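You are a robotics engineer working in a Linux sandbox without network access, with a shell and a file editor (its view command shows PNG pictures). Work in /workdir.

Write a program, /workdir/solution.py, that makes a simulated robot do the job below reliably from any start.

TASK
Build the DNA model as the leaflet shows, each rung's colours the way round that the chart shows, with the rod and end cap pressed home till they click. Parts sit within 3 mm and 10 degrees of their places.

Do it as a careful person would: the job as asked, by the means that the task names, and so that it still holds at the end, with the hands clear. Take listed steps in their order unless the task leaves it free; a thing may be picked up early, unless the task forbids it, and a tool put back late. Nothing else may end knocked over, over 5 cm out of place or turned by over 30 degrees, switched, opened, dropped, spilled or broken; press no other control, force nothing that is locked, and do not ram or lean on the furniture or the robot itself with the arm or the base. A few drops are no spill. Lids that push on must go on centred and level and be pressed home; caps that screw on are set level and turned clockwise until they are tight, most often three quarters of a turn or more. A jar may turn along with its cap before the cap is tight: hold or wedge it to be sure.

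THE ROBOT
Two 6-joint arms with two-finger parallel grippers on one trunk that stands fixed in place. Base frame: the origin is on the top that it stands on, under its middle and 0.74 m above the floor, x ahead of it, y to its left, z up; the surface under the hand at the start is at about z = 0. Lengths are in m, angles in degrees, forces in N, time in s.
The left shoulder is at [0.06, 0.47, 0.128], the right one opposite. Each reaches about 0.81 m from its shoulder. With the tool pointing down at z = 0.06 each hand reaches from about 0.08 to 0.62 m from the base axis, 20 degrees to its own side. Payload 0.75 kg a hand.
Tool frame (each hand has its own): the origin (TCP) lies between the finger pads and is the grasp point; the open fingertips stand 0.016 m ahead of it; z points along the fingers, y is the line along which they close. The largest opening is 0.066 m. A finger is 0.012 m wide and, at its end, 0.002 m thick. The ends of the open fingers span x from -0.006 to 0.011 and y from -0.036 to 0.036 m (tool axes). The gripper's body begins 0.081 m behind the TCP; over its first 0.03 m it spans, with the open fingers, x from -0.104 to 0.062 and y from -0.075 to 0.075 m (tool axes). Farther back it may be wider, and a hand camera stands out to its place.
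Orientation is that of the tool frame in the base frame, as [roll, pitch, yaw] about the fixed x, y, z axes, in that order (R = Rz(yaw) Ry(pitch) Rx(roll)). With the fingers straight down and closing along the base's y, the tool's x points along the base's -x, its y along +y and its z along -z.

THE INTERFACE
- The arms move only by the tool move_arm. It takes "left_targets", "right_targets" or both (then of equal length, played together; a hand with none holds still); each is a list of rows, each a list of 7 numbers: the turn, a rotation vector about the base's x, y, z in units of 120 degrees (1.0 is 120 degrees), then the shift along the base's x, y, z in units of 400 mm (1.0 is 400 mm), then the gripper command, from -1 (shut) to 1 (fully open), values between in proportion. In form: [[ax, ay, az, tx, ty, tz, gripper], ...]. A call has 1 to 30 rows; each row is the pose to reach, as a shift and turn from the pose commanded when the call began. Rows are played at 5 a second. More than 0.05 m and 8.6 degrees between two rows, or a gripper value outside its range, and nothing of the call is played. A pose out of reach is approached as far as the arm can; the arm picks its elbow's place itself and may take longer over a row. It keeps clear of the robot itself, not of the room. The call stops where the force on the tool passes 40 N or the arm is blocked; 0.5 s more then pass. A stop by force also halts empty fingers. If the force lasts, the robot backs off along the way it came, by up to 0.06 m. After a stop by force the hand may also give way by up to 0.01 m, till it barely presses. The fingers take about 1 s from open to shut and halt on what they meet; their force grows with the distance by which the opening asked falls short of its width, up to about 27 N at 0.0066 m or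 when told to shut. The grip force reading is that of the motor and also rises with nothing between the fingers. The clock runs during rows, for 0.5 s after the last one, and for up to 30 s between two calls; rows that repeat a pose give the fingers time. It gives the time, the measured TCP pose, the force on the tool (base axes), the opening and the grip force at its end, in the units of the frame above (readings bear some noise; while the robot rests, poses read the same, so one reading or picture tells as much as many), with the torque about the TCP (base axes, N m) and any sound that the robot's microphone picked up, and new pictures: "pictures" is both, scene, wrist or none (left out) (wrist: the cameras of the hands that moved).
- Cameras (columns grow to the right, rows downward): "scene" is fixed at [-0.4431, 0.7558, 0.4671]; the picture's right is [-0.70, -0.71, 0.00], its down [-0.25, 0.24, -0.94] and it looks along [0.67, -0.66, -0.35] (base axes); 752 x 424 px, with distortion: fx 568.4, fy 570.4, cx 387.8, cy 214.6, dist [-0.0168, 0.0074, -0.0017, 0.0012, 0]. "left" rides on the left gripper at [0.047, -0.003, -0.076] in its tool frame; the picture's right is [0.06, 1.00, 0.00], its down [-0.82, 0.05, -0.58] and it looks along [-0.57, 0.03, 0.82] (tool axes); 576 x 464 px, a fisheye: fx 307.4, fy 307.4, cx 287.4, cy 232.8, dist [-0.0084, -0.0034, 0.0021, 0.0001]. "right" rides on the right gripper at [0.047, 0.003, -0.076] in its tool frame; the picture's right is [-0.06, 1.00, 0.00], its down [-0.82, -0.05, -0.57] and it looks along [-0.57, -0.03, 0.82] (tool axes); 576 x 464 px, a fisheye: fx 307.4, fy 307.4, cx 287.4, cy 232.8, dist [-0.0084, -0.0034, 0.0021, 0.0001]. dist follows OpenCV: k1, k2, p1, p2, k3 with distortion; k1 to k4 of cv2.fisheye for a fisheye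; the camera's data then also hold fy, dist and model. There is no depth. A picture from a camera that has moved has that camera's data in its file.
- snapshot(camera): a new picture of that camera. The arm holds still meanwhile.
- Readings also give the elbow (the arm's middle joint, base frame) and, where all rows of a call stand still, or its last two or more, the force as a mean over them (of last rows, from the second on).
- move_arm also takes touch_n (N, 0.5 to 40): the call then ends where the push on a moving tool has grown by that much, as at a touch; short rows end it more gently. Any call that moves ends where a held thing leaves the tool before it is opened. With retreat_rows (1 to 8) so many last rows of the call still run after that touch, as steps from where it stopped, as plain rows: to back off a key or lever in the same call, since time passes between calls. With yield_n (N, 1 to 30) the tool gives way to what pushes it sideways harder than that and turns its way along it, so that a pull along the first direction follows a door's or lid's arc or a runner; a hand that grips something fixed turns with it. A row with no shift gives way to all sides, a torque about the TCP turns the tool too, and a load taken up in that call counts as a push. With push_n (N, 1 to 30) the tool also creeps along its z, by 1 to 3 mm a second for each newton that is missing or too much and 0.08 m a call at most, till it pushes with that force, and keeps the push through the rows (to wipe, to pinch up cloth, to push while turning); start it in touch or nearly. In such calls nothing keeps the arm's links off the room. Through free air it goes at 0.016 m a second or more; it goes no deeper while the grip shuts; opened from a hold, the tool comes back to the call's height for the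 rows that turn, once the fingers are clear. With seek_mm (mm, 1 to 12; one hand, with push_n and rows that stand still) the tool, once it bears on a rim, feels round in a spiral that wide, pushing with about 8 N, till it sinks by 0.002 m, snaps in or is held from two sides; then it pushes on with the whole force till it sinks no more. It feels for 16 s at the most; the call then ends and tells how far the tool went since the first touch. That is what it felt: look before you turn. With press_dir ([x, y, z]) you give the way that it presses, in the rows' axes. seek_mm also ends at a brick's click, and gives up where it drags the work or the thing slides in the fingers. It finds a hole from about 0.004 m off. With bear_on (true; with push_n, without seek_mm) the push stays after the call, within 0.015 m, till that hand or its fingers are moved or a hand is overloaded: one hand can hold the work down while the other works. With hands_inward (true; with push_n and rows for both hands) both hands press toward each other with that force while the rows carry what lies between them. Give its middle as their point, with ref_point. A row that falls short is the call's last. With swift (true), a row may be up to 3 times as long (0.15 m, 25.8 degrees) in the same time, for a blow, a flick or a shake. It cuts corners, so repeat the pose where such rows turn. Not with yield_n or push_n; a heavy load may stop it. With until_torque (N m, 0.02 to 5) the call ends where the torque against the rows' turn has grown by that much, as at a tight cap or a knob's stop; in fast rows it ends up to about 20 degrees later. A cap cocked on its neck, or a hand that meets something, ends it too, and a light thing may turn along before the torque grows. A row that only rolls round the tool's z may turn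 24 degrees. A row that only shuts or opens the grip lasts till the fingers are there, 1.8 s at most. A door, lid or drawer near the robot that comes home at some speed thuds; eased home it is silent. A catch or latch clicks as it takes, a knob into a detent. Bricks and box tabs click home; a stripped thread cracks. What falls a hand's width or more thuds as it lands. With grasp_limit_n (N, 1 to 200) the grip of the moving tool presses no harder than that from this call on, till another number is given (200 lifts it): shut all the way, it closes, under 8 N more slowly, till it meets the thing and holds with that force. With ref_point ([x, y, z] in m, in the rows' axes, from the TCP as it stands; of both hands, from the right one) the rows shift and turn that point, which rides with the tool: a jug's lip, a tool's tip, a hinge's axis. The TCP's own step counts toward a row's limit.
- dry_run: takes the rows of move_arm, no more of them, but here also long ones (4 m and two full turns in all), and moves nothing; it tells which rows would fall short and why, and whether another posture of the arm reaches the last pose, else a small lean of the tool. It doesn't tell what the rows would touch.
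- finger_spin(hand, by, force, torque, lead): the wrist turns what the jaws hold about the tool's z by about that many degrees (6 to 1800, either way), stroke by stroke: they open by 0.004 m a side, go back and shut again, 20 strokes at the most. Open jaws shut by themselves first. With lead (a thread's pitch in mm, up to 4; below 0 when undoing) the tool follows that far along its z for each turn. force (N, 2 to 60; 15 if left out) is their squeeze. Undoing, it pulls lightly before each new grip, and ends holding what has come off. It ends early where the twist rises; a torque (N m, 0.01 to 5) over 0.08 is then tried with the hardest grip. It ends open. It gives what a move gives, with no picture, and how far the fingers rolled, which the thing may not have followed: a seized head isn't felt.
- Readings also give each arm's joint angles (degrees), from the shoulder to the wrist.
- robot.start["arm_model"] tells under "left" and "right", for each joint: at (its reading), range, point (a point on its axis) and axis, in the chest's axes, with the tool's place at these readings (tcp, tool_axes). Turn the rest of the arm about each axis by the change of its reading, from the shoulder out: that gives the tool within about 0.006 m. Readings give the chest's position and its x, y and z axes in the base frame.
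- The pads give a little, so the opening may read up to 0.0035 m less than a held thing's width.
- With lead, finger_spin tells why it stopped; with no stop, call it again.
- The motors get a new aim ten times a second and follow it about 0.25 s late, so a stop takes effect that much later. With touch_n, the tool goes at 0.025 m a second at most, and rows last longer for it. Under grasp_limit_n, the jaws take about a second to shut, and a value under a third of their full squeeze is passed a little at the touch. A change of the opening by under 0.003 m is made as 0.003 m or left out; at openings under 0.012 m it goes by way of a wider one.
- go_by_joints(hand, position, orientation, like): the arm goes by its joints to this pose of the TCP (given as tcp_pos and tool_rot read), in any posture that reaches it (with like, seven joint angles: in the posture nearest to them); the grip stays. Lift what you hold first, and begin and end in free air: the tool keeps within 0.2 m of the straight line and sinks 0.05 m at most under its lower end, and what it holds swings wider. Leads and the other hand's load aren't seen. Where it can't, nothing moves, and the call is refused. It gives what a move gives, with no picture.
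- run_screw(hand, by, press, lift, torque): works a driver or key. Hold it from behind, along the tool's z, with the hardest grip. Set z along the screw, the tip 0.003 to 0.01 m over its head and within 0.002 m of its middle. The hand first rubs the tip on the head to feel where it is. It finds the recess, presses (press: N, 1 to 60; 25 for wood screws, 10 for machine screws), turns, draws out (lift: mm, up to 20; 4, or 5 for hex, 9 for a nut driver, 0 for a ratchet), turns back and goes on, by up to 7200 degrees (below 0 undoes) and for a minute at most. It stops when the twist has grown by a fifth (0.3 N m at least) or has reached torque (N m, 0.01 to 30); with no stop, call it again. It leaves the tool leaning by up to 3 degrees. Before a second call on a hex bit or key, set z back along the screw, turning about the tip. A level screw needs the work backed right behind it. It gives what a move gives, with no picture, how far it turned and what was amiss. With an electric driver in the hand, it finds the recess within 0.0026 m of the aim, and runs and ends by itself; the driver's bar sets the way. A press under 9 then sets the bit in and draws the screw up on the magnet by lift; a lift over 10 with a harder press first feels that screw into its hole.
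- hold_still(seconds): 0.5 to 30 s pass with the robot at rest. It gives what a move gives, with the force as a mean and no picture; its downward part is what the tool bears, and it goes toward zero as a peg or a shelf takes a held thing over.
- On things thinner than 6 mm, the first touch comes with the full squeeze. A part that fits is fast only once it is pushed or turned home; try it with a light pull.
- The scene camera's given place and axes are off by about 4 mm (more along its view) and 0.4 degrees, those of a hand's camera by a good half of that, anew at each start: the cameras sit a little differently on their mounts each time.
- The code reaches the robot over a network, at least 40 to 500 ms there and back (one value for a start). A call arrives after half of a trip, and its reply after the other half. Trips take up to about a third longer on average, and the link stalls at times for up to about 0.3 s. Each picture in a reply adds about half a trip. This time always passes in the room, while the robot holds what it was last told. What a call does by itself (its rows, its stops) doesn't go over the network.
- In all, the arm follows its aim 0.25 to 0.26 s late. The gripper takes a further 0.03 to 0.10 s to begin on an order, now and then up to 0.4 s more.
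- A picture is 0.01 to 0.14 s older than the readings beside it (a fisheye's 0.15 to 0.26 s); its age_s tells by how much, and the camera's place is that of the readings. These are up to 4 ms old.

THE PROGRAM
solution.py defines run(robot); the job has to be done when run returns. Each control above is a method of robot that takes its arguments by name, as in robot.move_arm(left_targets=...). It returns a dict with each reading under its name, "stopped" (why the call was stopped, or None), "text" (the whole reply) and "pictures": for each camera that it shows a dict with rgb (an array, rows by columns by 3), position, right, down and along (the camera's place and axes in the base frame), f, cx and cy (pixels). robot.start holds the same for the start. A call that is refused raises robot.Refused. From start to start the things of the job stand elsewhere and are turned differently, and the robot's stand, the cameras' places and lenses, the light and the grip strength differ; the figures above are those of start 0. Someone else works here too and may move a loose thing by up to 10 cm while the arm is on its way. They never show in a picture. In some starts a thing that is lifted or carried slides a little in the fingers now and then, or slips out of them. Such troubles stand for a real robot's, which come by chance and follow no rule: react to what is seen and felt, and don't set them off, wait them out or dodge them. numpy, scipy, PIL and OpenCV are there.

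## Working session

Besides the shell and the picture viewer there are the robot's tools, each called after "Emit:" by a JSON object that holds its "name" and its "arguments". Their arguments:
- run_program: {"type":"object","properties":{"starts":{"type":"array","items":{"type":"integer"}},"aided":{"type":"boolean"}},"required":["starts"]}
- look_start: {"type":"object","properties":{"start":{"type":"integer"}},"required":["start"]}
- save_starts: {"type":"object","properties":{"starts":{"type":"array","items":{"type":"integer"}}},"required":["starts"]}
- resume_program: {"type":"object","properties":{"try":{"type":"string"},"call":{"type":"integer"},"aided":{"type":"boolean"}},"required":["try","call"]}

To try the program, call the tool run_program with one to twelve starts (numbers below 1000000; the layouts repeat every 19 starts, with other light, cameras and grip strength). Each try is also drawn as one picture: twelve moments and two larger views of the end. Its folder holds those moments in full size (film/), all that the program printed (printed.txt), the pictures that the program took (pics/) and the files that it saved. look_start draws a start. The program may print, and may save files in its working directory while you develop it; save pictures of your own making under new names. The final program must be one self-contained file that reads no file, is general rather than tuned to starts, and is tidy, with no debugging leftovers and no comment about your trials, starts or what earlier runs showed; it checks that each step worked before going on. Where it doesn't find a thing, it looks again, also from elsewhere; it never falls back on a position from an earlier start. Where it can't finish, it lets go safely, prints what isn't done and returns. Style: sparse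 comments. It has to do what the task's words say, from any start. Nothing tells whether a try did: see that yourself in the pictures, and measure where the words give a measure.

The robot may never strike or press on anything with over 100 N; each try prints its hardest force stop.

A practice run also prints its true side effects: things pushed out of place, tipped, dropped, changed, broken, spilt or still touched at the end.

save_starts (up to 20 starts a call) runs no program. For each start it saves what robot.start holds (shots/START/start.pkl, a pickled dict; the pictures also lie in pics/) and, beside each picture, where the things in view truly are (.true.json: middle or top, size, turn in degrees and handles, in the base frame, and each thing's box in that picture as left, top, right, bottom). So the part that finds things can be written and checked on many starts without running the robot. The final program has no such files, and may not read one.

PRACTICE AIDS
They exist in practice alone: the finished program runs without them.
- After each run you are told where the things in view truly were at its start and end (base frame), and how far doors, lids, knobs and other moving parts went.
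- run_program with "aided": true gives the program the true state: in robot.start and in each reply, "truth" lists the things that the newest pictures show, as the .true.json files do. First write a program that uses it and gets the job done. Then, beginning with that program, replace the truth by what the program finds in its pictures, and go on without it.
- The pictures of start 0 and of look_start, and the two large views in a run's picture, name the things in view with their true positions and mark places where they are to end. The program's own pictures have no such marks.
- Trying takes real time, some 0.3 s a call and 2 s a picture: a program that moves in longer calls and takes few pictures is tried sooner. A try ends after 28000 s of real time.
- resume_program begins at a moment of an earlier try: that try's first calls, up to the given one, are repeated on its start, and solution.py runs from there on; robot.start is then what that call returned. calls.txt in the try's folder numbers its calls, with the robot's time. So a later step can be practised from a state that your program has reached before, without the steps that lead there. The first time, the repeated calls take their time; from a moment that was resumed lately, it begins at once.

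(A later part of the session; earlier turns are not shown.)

View /tmp/b.png

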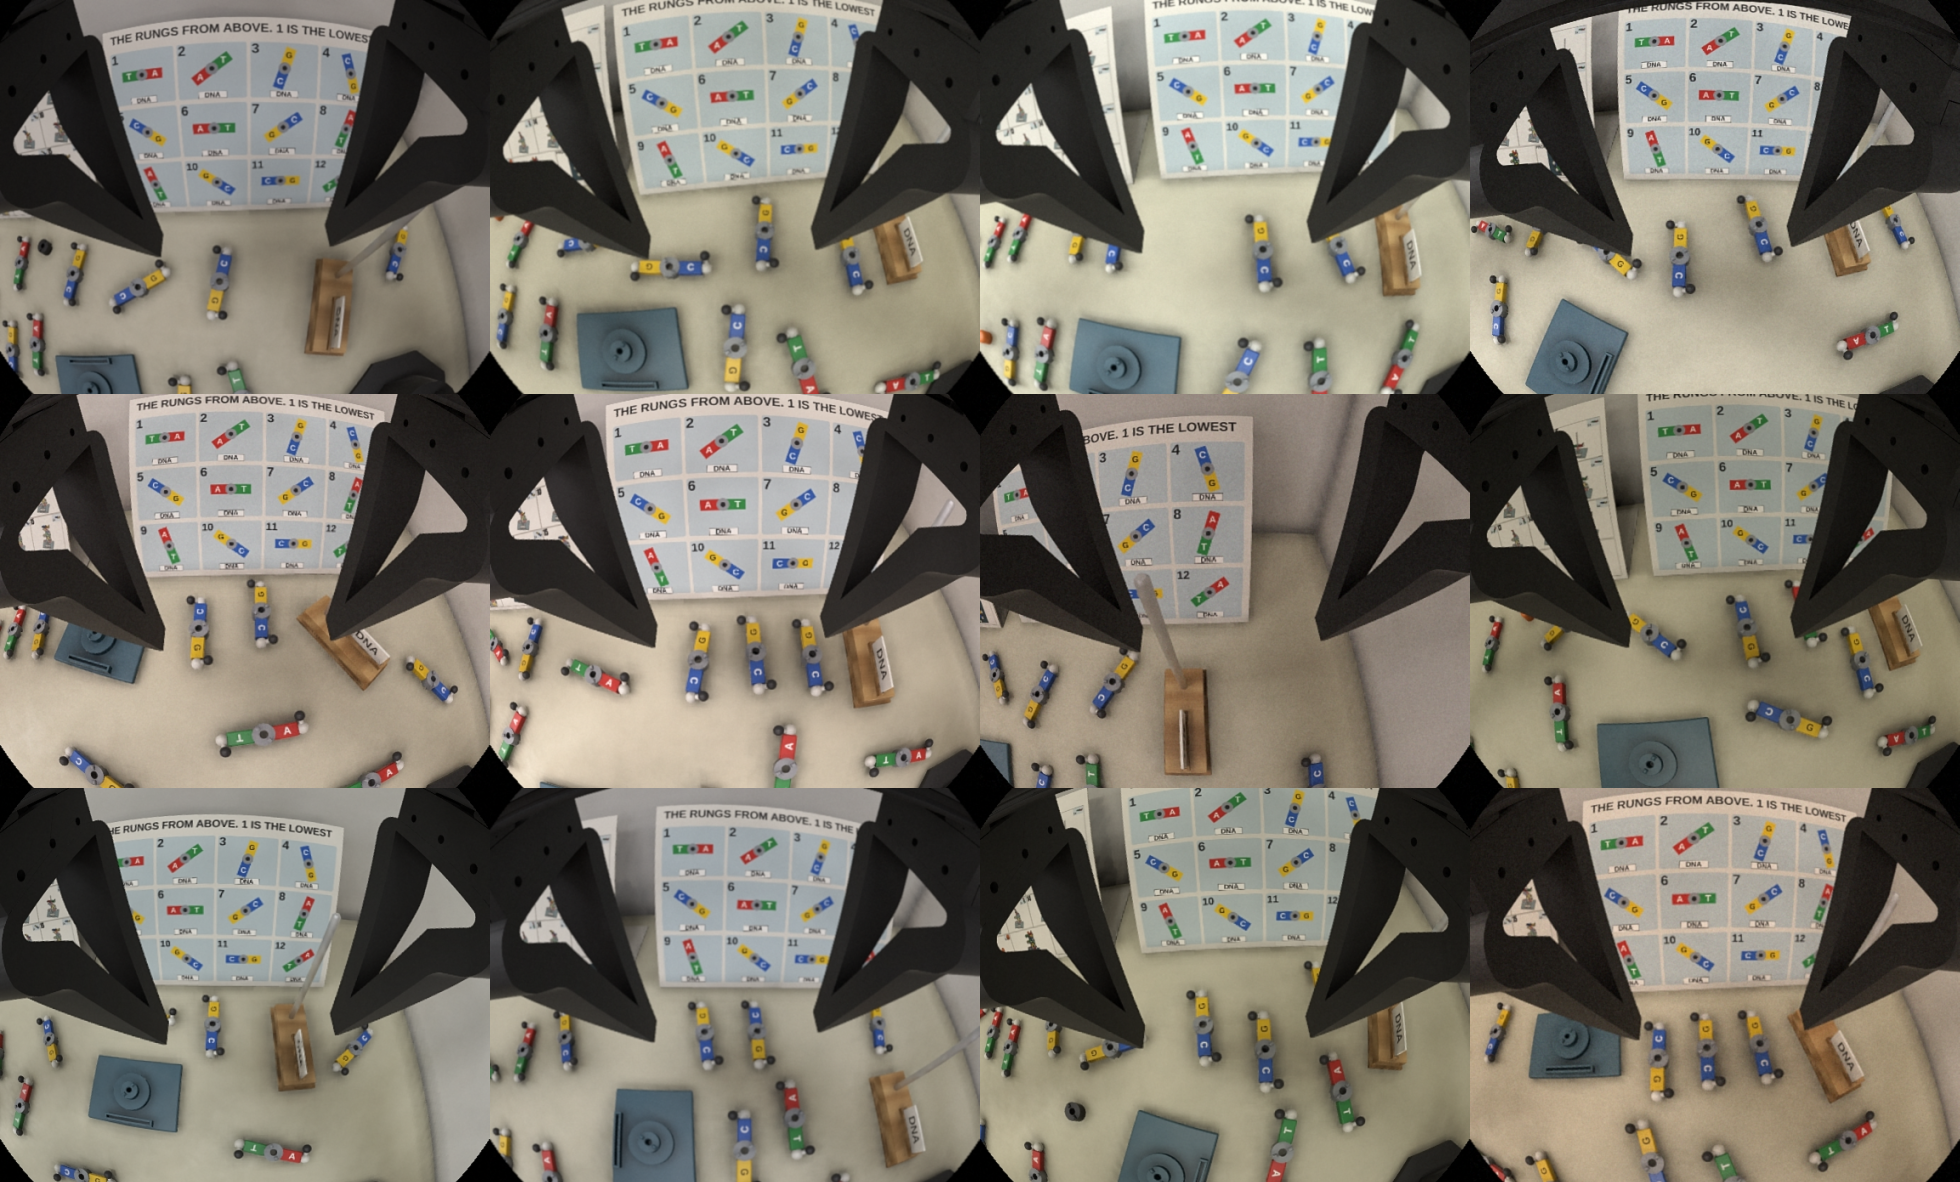

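```bash
mkdir -p /workdir/dev; cd /workdir; cat > dev/base0.py <<'EOF'
import numpy as np, pickle, cv2
from scipy.spatial.transform import Rotation as Rot

def rot_of(rpy):
    return Rot.from_euler('xyz', rpy, degrees=True).as_matrix()

def tool_rot(az, pitch, roll=0.0):
    """fingers point toward azimuth az, pitch degrees below level; roll about z"""
    R0 = np.array([[-1, 0, 0], [0, 1, 0], [0, 0, -1.0]])
    return (Rot.from_euler('z', az, degrees=True).as_matrix() @ Rot.from_euler('y', pitch - 90, degrees=True).as_matrix()
            @ R0 @ Rot.from_euler('z', roll, degrees=True).as_matrix())

class Arm:
    def __init__(s, robot, side):
        s.robot, s.side = robot, side
        s.r = robot.start
        s.cp, s.cR = s.p.copy(), s.R.copy()
        s.g = 1.0
    @property
    def p(s): return np.array(s.r[s.side + '_tcp_pos'])
    @property
    def R(s): return rot_of(s.r[s.side + '_tool_rot'])
    def go(s, p=None, R=None, g=None, step=0.04, astep=8.0, hold=1, pictures=None, **kw):
        p = s.cp if p is None else np.array(p, float)
        R = s.cR if R is None else R
        if g is not None: s.g = g
        dp = p - s.cp
        rv = Rot.from_matrix(R @ s.cR.T).as_rotvec(degrees=True)
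        n = max(1, int(np.ceil(max(np.linalg.norm(dp) / step, np.linalg.norm(rv) / astep))))
        fr = [(i + 1) / n for i in range(n)] + [1.0] * hold
        f0 = 0
        while fr:
            part, fr = fr[:30], fr[30:]
            rows = [[*(rv * (f - f0) / 120), *(dp * (f - f0) / 0.4), s.g] for f in part]
            f0 = part[-1]
            a = {s.side + '_targets': [[float(x) for x in r] for r in rows]}
            if pictures and not fr: a['pictures'] = pictures
            s.r = s.robot.move_arm(**a, **kw)
        s.cp, s.cR = p, R
        return s.r

LOG = []
def keep(r, tag):
    LOG.append((tag, r))
    pickle.dump(LOG, open('log.pkl', 'wb'))
EOF
cat dev/base0.py > solution.py; cat >> solution.py <<'EOF'

def run(robot):
    keep(robot.start, 'start')
    L = Arm(robot, 'left')
    Rr = Arm(robot, 'right')
    print(L.go([0.30, 0.25, 0.25], tool_rot(0, 80))['text'])
    keep(robot.snapshot(camera='left'), 'a')
    for y in (0.34, 0.25, 0.16):
        for x, z in ((0.46, 0.20), (0.42, 0.12)):
            r = L.go([x, y, z], tool_rot(0, 55))
            print(r['text'])
            keep(robot.snapshot(camera='left'), 'b')
    r = robot.snapshot(camera='left')
    print(r['text'], r.keys())
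    print([m for m in dir(robot) if not m.startswith('_')])
EOF
```

```text
(no output)
```

Emit:
{"name": "run_program", "arguments": {"starts": [1], "aided": true}}

```text
start 1: the program ran to its end; ended at 13 s after 15 calls; force stops 0; side effects: none; picture: runs/002_start1/film.png
truly, at the start (base frame, m): model foot middle [0.267, -0.002, 0.017], turned -83.0 degrees; black spacer middle [0.403, 0.501, 0.01], turned -86.0 degrees; red and green rung middle [0.24, -0.223, 0.012], turned -169.0 degrees; red and green rung middle [0.138, 0.358, 0.012], turned 5.0 degrees; yellow and blue rung middle [0.281, 0.235, 0.012], turned -6.0 degrees; yellow and blue rung middle [0.424, 0.078, 0.012], turned -80.0 degrees; yellow and blue rung middle [0.383, -0.313, 0.012], turned 1.0 degrees; red and green rung middle [0.273, 0.13, 0.012], turned -4.0 degrees; yellow and blue rung middle [0.385, -0.06, 0.012], turned 89.0 degrees; red and green rung middle [0.297, 0.343, 0.012], turned 21.0 degrees; red and green rung middle [0.423, 0.234, 0.012], turned -18.0 degrees; yellow and blue rung middle [0.276, -0.141, 0.012], turned 171.0 degrees; yellow and blue rung middle [0.433, -0.191, 0.012], turned -10.0 degrees; red and green rung middle [0.177, -0.377, 0.012], turned 81.0 degrees; name plate middle [0.378, -0.4, 0.043], turned -1.0 degrees; centre rod middle [0.451, -0.401, 0.13], turned -91.0 degrees
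truly, at the end (base frame, m): model foot middle [0.267, -0.002, 0.017], turned -83.0 degrees; black spacer middle [0.403, 0.501, 0.01], turned -86.0 degrees; red and green rung middle [0.24, -0.223, 0.012], turned -169.0 degrees; red and green rung middle [0.138, 0.358, 0.012], turned 5.0 degrees; yellow and blue rung middle [0.281, 0.235, 0.012], turned -6.0 degrees; yellow and blue rung middle [0.424, 0.078, 0.012], turned -80.0 degrees; yellow and blue rung middle [0.383, -0.313, 0.012], turned 1.0 degrees; red and green rung middle [0.273, 0.13, 0.012], turned -4.0 degrees; yellow and blue rung middle [0.385, -0.06, 0.012], turned 89.0 degrees; red and green rung middle [0.297, 0.343, 0.012], turned 21.0 degrees; red and green rung middle [0.423, 0.234, 0.012], turned -18.0 degrees; yellow and blue rung middle [0.276, -0.141, 0.012], turned 171.0 degrees; yellow and blue rung middle [0.433, -0.191, 0.012], turned -10.0 degrees; red and green rung middle [0.177, -0.377, 0.012], turned 81.0 degrees; name plate middle [0.378, -0.4, 0.043], turned -1.0 degrees; centre rod middle [0.451, -0.401, 0.13], turned -91.0 degrees
e tool's z of: [220.0, -120.0]
chest position: [-0.0, 0.0, 0.128]
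chest axes: [[1.0, 0.0, 0.0], [0.0, 1.0, 0.0], [0.0, 0.0, 1.0]]
time: 9.1
left_tcp_pos: [0.4218, 0.2522, 0.1247]
left_tool_rot: [-179.5, 34.8, 179.9]
left_wrist_force: [2.7, -1.7, 0.7]
left_moment: [0.03, 0.05, 0.03]
left_grip_width: 0.066
left_gripper_force: 0.0
left_joint angles: [41.0, 0.6, 0.0, 117.0, -34.9, 39.9, 63.4]
left_elbow: [0.1069, 0.429, 0.4269]
right_tcp_pos: [0.3228, -0.1418, 0.2647]
right_tool_rot: [-179.2, -0.5, -179.6]
right_wrist_force: [0.0, 0.8, 0.7]
right_moment: [-0.02, 0.06, 0.03]
right_grip_width: 0.066
right_gripper_force: 0.0
right_joint angles: [51.4, 13.9, 0.0, 64.7, 0.0, 102.4, 50.9]
right_elbow: [0.1409, -0.3691, 0.405]
left joints allow a turn about the tool's z of: [240.0, -110.0]
chest position: [-0.0, 0.0, 0.128]
chest axes: [[1.0, 0.0, 0.0], [0.0, 1.0, 0.0], [0.0, 0.0, 1.0]]
time: 11.0
left_tcp_pos: [0.4598, 0.1673, 0.1989]
left_tool_rot: [-179.8, 34.6, 180.0]
left_wrist_force: [-3.5, 3.6, -1.5]
left_moment: [-0.01, -0.07, 0.01]
left_grip_width: 0.066
left_gripper_force: 0.1
left_joint angles: [46.5, 11.8, 0.0, 87.1, -28.5, 59.0, 56.4]
left_elbow: [0.142, 0.3827, 0.41]
right_tcp_pos: [0.3228, -0.1419, 0.2647]
right_tool_rot: [-179.2, -0.5, -179.6]
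right_wrist_force: [0.9, 0.6, -0.3]
right_moment: [-0.01, 0.07, -0.02]
right_grip_width: 0.066
right_gripper_force: 0.1
right_joint angles: [51.4, 13.9, 0.0, 64.7, 0.0, 102.4, 50.9]
right_elbow: [0.1409, -0.3691, 0.405]
left joints allow a turn about the tool's z of: [230.0, -120.0]
chest position: [-0.0, 0.0, 0.128]
chest axes: [[1.0, 0.0, 0.0], [0.0, 1.0, 0.0], [0.0, 0.0, 1.0]]
time: 12.7
left_tcp_pos: [0.4228, 0.1637, 0.125]
left_tool_rot: [-179.6, 34.9, 179.8]
left_wrist_force: [2.0, -1.6, 2.6]
left_moment: [0.08, 0.06, 0.02]
left_grip_width: 0.066
left_gripper_force: 0.0
left_joint angles: [50.8, 11.6, 0.0, 102.2, -35.9, 48.1, 70.6]
left_elbow: [0.1348, 0.3779, 0.4101]
right_tcp_pos: [0.3228, -0.1419, 0.2647]
right_tool_rot: [-179.2, -0.5, -179.6]
right_wrist_force: [0.9, 0.5, 0.1]
right_moment: [0.01, -0.02, 0.0]
right_grip_width: 0.066
right_gripper_force: 0.1
right_joint angles: [51.4, 13.9, 0.0, 64.7, 0.0, 102.4, 50.9]
right_elbow: [0.1409, -0.3691, 0.405]
left joints allow a turn about the tool's z of: [240.0, -100.0]
chest position: [-0.0, 0.0, 0.128]
chest axes: [[1.0, 0.0, 0.0], [0.0, 1.0, 0.0], [0.0, 0.0, 1.0]]
taken dict_keys(['stopped', 'text', 'taken', 'truth', 'pictures'])
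['Refused', 'start']
```

```bash
cd /workdir; ls runs/002_start1 runs/002_start1/*; cat runs/002_start1/calls.txt | cut -c1-300; head -c 1500 runs/002_start1/printed.txt; python3 -c "
import pickle,cv2,numpy as np
L=pickle.load(open('runs/002_start1/log.pkl','rb'))
ims=[r['pictures']['left']['rgb'][::-1,::-1,::-1] for t,r in L[2:]]
print(L[2][1].keys(), L[2][1]['truth'])
cv2.imwrite('/tmp/b.png',np.vstack([np.hstack(ims[i:i+2]) for i in (0,2,4)]))
"
```

```text
runs/002_start1/calls.txt
runs/002_start1/film.png
runs/002_start1/log.pkl
runs/002_start1/printed.txt
runs/002_start1/solution.py

runs/002_start1:
calls.txt
film
film.png
log.pkl
pics
printed.txt
solution.py

runs/002_start1/film:
00_0s.png
01_0s.png
02_6s.png
03_6s.png
04_6s.png
05_6s.png
06_11s.png
07_11s.png
08_11s.png
09_11s.png
10_13s.png
11_13s.png

runs/002_start1/pics:
000_left.json
000_left.png
000_right.json
000_right.png
000_scene.json
000_scene.png
002_left.json
002_left.png
004_left.json
004_left.png
007_left.json
007_left.png
009_left.json
009_left.png
011_left.json
011_left.png
014_left.json
014_left.png
016_left.json
016_left.png
017_left.json
017_left.png
1 1.8 s move_arm
2 2.0 s snapshot
3 3.9 s move_arm
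4 4.1 s snapshot
5 5.6 s move_arm
6 5.7 s snapshot
7 7.5 s move_arm
8 7.6 s snapshot
9 9.1 s move_arm
10 9.3 s snapshot
11 11.0 s move_arm
12 11.1 s snapshot
13 12.7 s move_arm
14 12.8 s snapshot
15 13.1 s snapshot
time: 1.8
left_tcp_pos: [0.2975, 0.2475, 0.2567]
left_tool_rot: [-179.5, 9.6, 179.7]
left_wrist_force: [2.9, -3.4, 1.9]
left_moment: [0.0, 0.07, 0.02]
left_grip_width: 0.066
left_gripper_force: 0.0
left_joint angles: [47.2, -11.0, 0.0, 97.2, -6.6, 86.9, 46.8]
left_elbow: [0.0609, 0.4689, 0.4338]
right_tcp_pos: [0.3229, -0.1418, 0.2649]
right_tool_rot: [-179.2, -0.5, -179.6]
right_wrist_force: [0.8, 0.9, 1.2]
right_moment: [-0.01, 0.06, 0.0]
right_grip_width: 0.066
right_gripper_force: 0.1
right_joint angles: [51.3, 13.9, 0.0, 64.7, 0.0, 102.4, 50.9]
right_elbow: [0.1409, -0.3691, 0.405]
left joints allow a turn about the tool's z of: [220.0, -120.0]
chest position: [-0.0, 0.0, 0.128]
chest axes: [[1.0, 0.0, 0.0], [0.0, 1.0, 0.0], [0.0, 0.0, 1.0]]
time: 3.9
left_tcp_pos: [0.4581, 0.3428, 0.2067]
left_tool_rot: [-179.0, 34.8, 179.9]
left_wrist_force: [-0.3, -0.1, 2.1]
left_moment: [0.0, 0.06, -0.01]
left_grip_width: 0.066
left_gripper_force: 0.1
left_joint angles: [23.5, -8.2, 0.0, 110.2, -16.9, 46.3, 31.3]
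left_elbow: [0.0751, 0.4631, 0.4329]
right_tcp_pos: [0.3229, -0.1418, 0.2648]
right_tool_rot: [-179.2, -0.5, -179.6]
right_wrist_force: [0.4, 0.8, 0.5]
right_moment: [0.01, 0.06, 0.01]
right_grip_width: 0.066
right_gripper_force: 0.0
right_joint angles: [51.3, 13.9, 0.0, 64.7, 0.0, 102.4, 50.9]
right_elbow: [0.1409, -0.3691, 0.405]
left joints allow a turn about the tool's z of: [200.0, -140.0]
chest position: [-0.0, 0.0, 0.128]
chest axes: [[1.0, 0.0, 0.0], [0.0, 1.0, 0.0],dict_keys(['stopped', 'text', 'taken', 'truth', 'pictures']) [{'name': 'model foot', 'centre': [0.267, -0.002, 0.017], 'size': [0.15, 0.11, 0.034], 'yaw': -83.0, 'tilt': 0, 'foot_top_z': [0.0, 0.034]}, {'name': 'black spacer', 'centre': [0.403, 0.501, 0.01], 'size': [0.028, 0.028, 0.02], 'yaw': -86.0, 'tilt': 0, 'foot_top_z': [0.0, 0.02]}, {'name': 'red and green rung', 'centre': [0.24, -0.223, 0.012], 'size': [0.116, 0.045, 0.023], 'yaw': -169.0, 'tilt': 0, 'foot_top_z': [0.0, 0.023]}, {'name': 'red and green rung', 'centre': [0.138, 0.358, 0.012], 'size': [0.116, 0.045, 0.023], 'yaw': 5.0, 'tilt': 0, 'foot_top_z': [0.0, 0.023]}, {'name': 'yellow and blue rung', 'centre': [0.281, 0.235, 0.012], 'size': [0.116, 0.045, 0.023], 'yaw': -6.0, 'tilt': 0, 'foot_top_z': [0.0, 0.023]}, {'name': 'yellow and blue rung', 'centre': [0.424, 0.078, 0.012], 'size': [0.116, 0.045, 0.023], 'yaw': -80.0, 'tilt': 0, 'foot_top_z': [0.0, 0.023]}, {'name': 'yellow and blue rung', 'centre': [0.383, -0.313, 0.012], 'size': [0.116, 0.045, 0.023], 'yaw': 1.0, 'tilt': 0, 'foot_top_z': [0.0, 0.023]}, {'name': 'red and green rung', 'centre': [0.273, 0.13, 0.012], 'size': [0.116, 0.045, 0.023], 'yaw': -4.0, 'tilt': 0, 'foot_top_z': [0.0, 0.023]}, {'name': 'yellow and blue rung', 'centre': [0.385, -0.06, 0.012], 'size': [0.116, 0.045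, 0.023], 'yaw': 89.0, 'tilt': 0, 'foot_top_z': [0.0, 0.023]}, {'name': 'red and green rung', 'centre': [0.297, 0.343, 0.012], 'size': [0.116, 0.045, 0.023], 'yaw': 21.0, 'tilt': 0, 'foot_top_z': [0.0, 0.023]}, {'name': 'red and green rung', 'centre': [0.423, 0.234, 0.012], 'size': [0.116, 0.045, 0.023], 'yaw': -18.0, 'tilt': 0, 'foot_top_z': [0.0, 0.023]}, {'name': 'yellow and blue rung', 'centre': [0.276, -0.141, 0.012], 'size': [0.116, 0.045, 0.023], 'yaw': 171.0, 'tilt': 0, 'foot_top_z': [0.0, 0.023]}, {'name': 'yellow and blue rung', 'centre': [0.433, -0.191, 0.012], 'size': [0.116, 0.045, 0.023], 'yaw': -10.0, 'tilt': 0, 'foot_top_z': [0.0, 0.023]}, {'name': 'red and green rung', 'centre': [0.177, -0.377, 0.012], 'size': [0.116, 0.045, 0.023], 'yaw': 81.0, 'tilt': 0, 'foot_top_z': [0.0, 0.023]}, {'name': 'name plate', 'centre': [0.378, -0.4, 0.043], 'size': [0.07, 0.003, 0.034], 'yaw': -1.0, 'tilt': 0, 'foot_top_z': [0.026, 0.06]}, {'name': 'centre rod', 'centre': [0.451, -0.401, 0.13], 'size': [0.01, 0.01, 0.243], 'yaw': -91.0, 'tilt': 0, 'foot_top_z': [0.008, 0.251]}]
```

View /tmp/b.png

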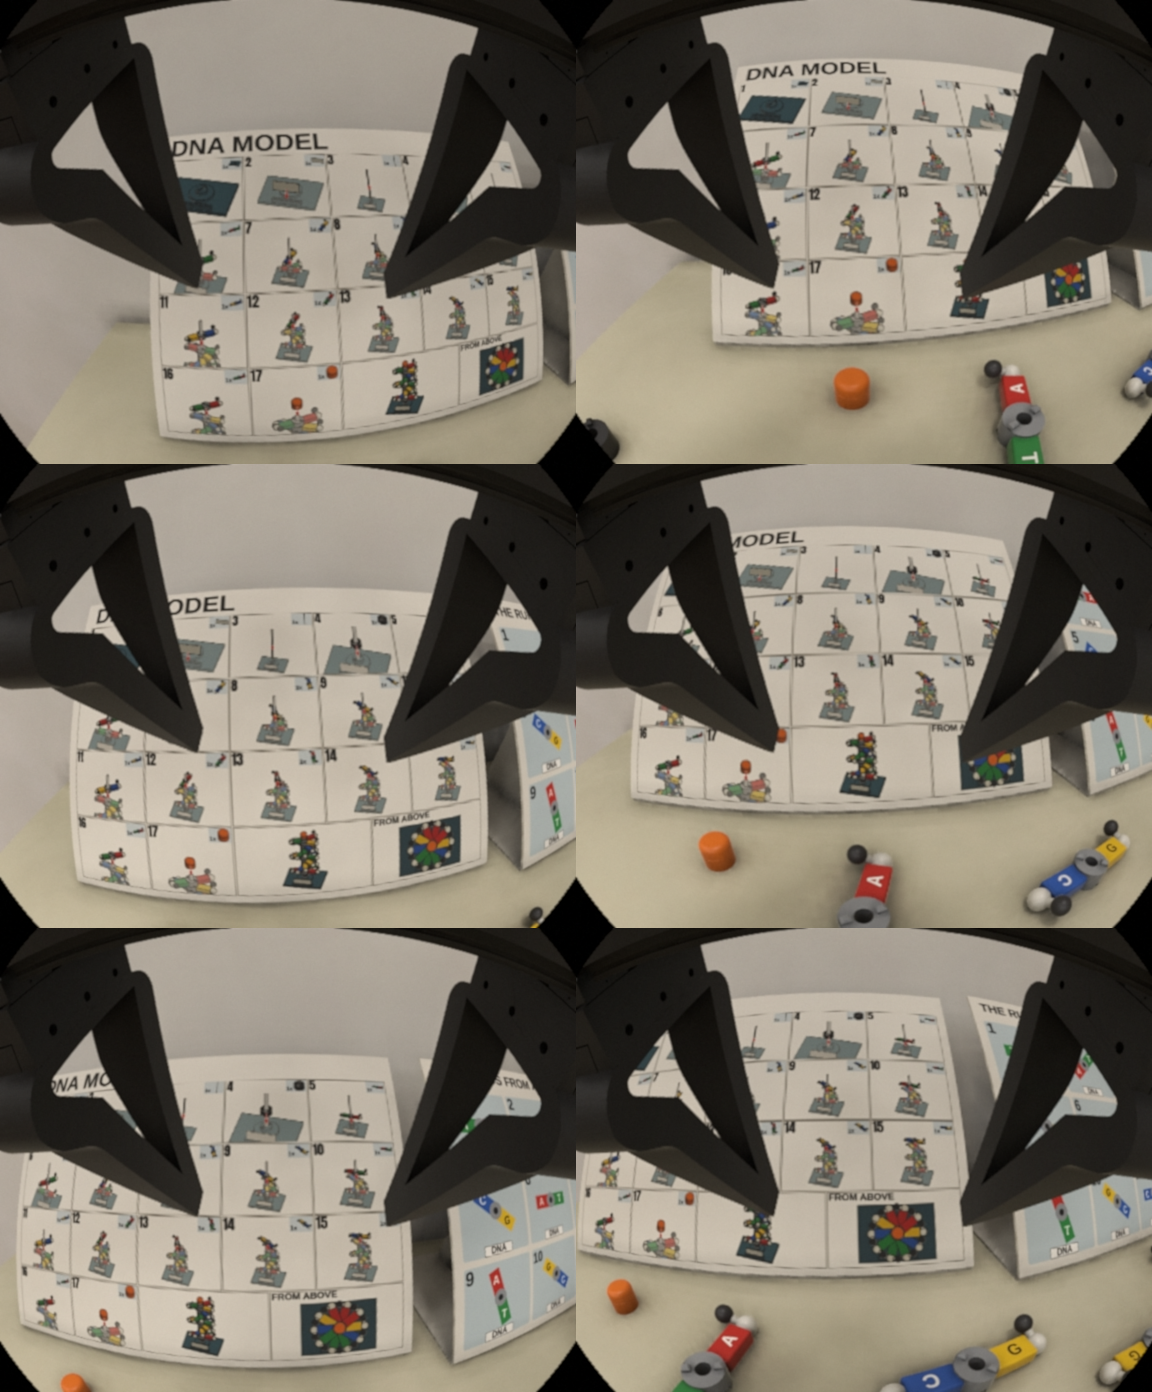

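```bash
cd /workdir; cat > dev/cam.py <<'EOF'
import numpy as np, cv2, pickle
def ray(c, uv):
    uv = np.atleast_2d(np.asarray(uv, float))
    x = (uv[:, 0] - c['cx']) / c['f']; y = (uv[:, 1] - c['cy']) / c['fy']
    td = np.hypot(x, y); t = td.copy(); k = c['dist']
    for _ in range(6):
        t = td / (1 + k[0]*t**2 + k[1]*t**4 + k[2]*t**6 + k[3]*t**8)
    s = np.sin(t) / np.maximum(td, 1e-9)
    d = np.stack([x*s, y*s, np.cos(t)], 1)
    return d @ np.array([c['right'], c['down'], c['along']])
def proj(c, P):
    P = np.atleast_2d(P)
    q = (P - c['position']) @ np.array([c['right'], c['down'], c['along']]).T
    r = np.hypot(q[:, 0], q[:, 1]); t = np.arctan2(r, q[:, 2]); k = c['dist']
    td = t * (1 + k[0]*t**2 + k[1]*t**4 + k[2]*t**6 + k[3]*t**8)
    s = td / np.maximum(r, 1e-12)
    return np.stack([c['cx'] + c['f']*q[:, 0]*s, c['cy'] + c['fy']*q[:, 1]*s], 1)
def tri(obs):
    A = np.zeros((3, 3)); b = np.zeros(3)
    for c, uv in obs:
        d = ray(c, uv)[0]; M = np.eye(3) - np.outer(d, d)
        A += M; b += M @ c['position']
    return np.linalg.solve(A, b)
EOF
python3 -c "
import sys; sys.path.insert(0,'dev')
from cam import *
L=pickle.load(open('runs/002_start1/log.pkl','rb'))
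C=[r['pictures']['left'] for t,r in L[2:]]
f=lambda i,x,y:(C[i],(575-(x-576*(i%2)),463-(y-464*(i//2))))
print('BL',tri([f(0,160,435),f(1,713,342),f(2,77,880),f(3,631,798)]))
print('BR',tri([f(2,487,862),f(3,1051,787),f(4,412,1352),f(5,973,1267)]))
print('TR',tri([f(4,388,1058),f(5,940,998),f(3,1004,541)]))
print('cap',tri([f(1,852,388),f(3,717,851),f(5,622,1297)]))
"
```

```text
BL [ 0.49693076  0.45057455 -0.0019296 ]
BR [0.53162371 0.06607144 0.00713685]
TR [0.7235365  0.08101673 0.23521695]
cap [0.45767503 0.34528825 0.00210926]
```

```bash
cd /workdir; cat dev/base0.py > solution.py; cat >> solution.py <<'EOF'

def run(robot):
    keep(robot.start, 'start')
    L = Arm(robot, 'left')
    Rr = Arm(robot, 'right')
    def snap(A, tag):
        r = dict(A.r); r.update(robot.snapshot(camera=A.side)); keep(r, tag)
    L.go([0.45, 0.35, 0.25], tool_rot(0, 62))
    n = np.array([-0.77, 0, 0.64]); u = np.array([0.64, 0, 0.77])
    for s, y in ((0.25, 0.42), (0.25, 0.34), (0.25, 0.27), (0.25, 0.20), (0.25, 0.12), (0.07, 0.12), (0.07, 0.24), (0.07, 0.34)):
        b = np.array([0.497 + (0.45 - y) * 0.09, y, 0])
        L.go(b + s * u + 0.04 * n, tool_rot(5, 62)); snap(L, 'leaf')
    L.go([0.40, 0.33, 0.12], tool_rot(0, 90))
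    # rung, spacer, cap
    L.go([0.32, 0.343, 0.05], tool_rot(0, 90)); snap(L, 'rung')
    L.go([0.32, 0.343, 0.05], tool_rot(-60, 60)); snap(L, 'rung')
    L.go([0.40, 0.50, 0.08], tool_rot(0, 70)); 
    L.go([0.415, 0.50, 0.045], tool_rot(0, 70)); snap(L, 'spacer')
    L.go([0.415, 0.50, 0.045], tool_rot(0, 90)); snap(L, 'spacer')
    L.go([0.35, 0.40, 0.2], tool_rot(0, 90))
    Rr.go([0.30, 0.0, 0.15], tool_rot(0, 90)); snap(Rr, 'foot')
    Rr.go([0.28, 0.0, 0.06], tool_rot(0, 90)); snap(Rr, 'foot')
    Rr.go([0.267, 0.0, 0.06], tool_rot(60, 50)); snap(Rr, 'foot')
    Rr.go([0.22, 0.0, 0.05], tool_rot(60, 50)); snap(Rr, 'foot')
    Rr.go([0.3, -0.2, 0.15], tool_rot(0, 70))
    Rr.go([0.30, -0.36, 0.10], tool_rot(-10, 50)); snap(Rr, 'holder')
    Rr.go([0.35, -0.39, 0.10], tool_rot(0, 60)); snap(Rr, 'holder')
    Rr.go([0.33, -0.30, 0.12], tool_rot(-30, 60))
    Rr.go([0.39, -0.35, 0.06], tool_rot(-70, 55)); snap(Rr, 'holder')
    Rr.go([0.35, -0.25, 0.16], tool_rot(-40, 60)); snap(Rr, 'holder')
EOF
```

```text
(no output)
```

Emit:
{"name": "run_program", "arguments": {"starts": [1], "aided": true}}

```text
start 1: the program ran to its end; ended at 50 s after 46 calls; force stops 0; side effects: none; picture: runs/003_start1/film.png
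truly, at the start (base frame, m): model foot middle [0.267, -0.002, 0.017], turned -83.0 degrees; black spacer middle [0.403, 0.501, 0.01], turned -86.0 degrees; red and green rung middle [0.24, -0.223, 0.012], turned -169.0 degrees; red and green rung middle [0.138, 0.358, 0.012], turned 5.0 degrees; yellow and blue rung middle [0.281, 0.235, 0.012], turned -6.0 degrees; yellow and blue rung middle [0.424, 0.078, 0.012], turned -80.0 degrees; yellow and blue rung middle [0.383, -0.313, 0.012], turned 1.0 degrees; red and green rung middle [0.273, 0.13, 0.012], turned -4.0 degrees; yellow and blue rung middle [0.385, -0.06, 0.012], turned 89.0 degrees; red and green rung middle [0.297, 0.343, 0.012], turned 21.0 degrees; red and green rung middle [0.423, 0.234, 0.012], turned -18.0 degrees; yellow and blue rung middle [0.276, -0.141, 0.012], turned 171.0 degrees; yellow and blue rung middle [0.433, -0.191, 0.012], turned -10.0 degrees; red and green rung middle [0.177, -0.377, 0.012], turned 81.0 degrees; name plate middle [0.378, -0.4, 0.043], turned -1.0 degrees; centre rod middle [0.451, -0.401, 0.13], turned -91.0 degrees
truly, at the end (base frame, m): model foot middle [0.267, -0.002, 0.017], turned -83.0 degrees; black spacer middle [0.403, 0.501, 0.01], turned -86.0 degrees; red and green rung middle [0.24, -0.223, 0.012], turned -169.0 degrees; red and green rung middle [0.138, 0.358, 0.012], turned 5.0 degrees; yellow and blue rung middle [0.281, 0.235, 0.012], turned -6.0 degrees; yellow and blue rung middle [0.424, 0.078, 0.012], turned -80.0 degrees; yellow and blue rung middle [0.29, -0.307, 0.012], turned 2.0 degrees; red and green rung middle [0.273, 0.13, 0.012], turned -4.0 degrees; yellow and blue rung middle [0.385, -0.06, 0.012], turned 89.0 degrees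; red and green rung middle [0.297, 0.343, 0.012], turned 21.0 degrees; red and green rung middle [0.423, 0.234, 0.012], turned -18.0 degrees; yellow and blue rung middle [0.276, -0.141, 0.012], turned 171.0 degrees; yellow and blue rung middle [0.433, -0.191, 0.012], turned -10.0 degrees; red and green rung middle [0.177, -0.377, 0.012], turned 81.0 degrees; name plate middle [0.378, -0.4, 0.043], turned -1.0 degrees; centre rod middle [0.451, -0.401, 0.13], turned -91.0 degrees
```

```bash
cd /workdir; python3 -c "
import pickle,cv2,numpy as np
L=pickle.load(open('runs/003_start1/log.pkl','rb'))
ims=[list(r['pictures'].values())[0]['rgb'][::-1,::-1,::-1] for t,r in L[1:]]
print(len(ims))
up=lambda i,s:cv2.resize(i,None,fx=s,fy=s,interpolation=cv2.INTER_CUBIC)
a=[up(i[100:464,130:450],1.5) for i in ims[:8]]
cv2.imwrite('/tmp/a.png',np.vstack([np.hstack(a[i:i+4]) for i in (0,4)]))
a=ims[8:17]+[ims[0]*0]*0
cv2.imwrite('/tmp/b.png',np.vstack([np.hstack(ims[8:20][i:i+3]) for i in (0,3,6,9)]))
"
```

```text
20
```

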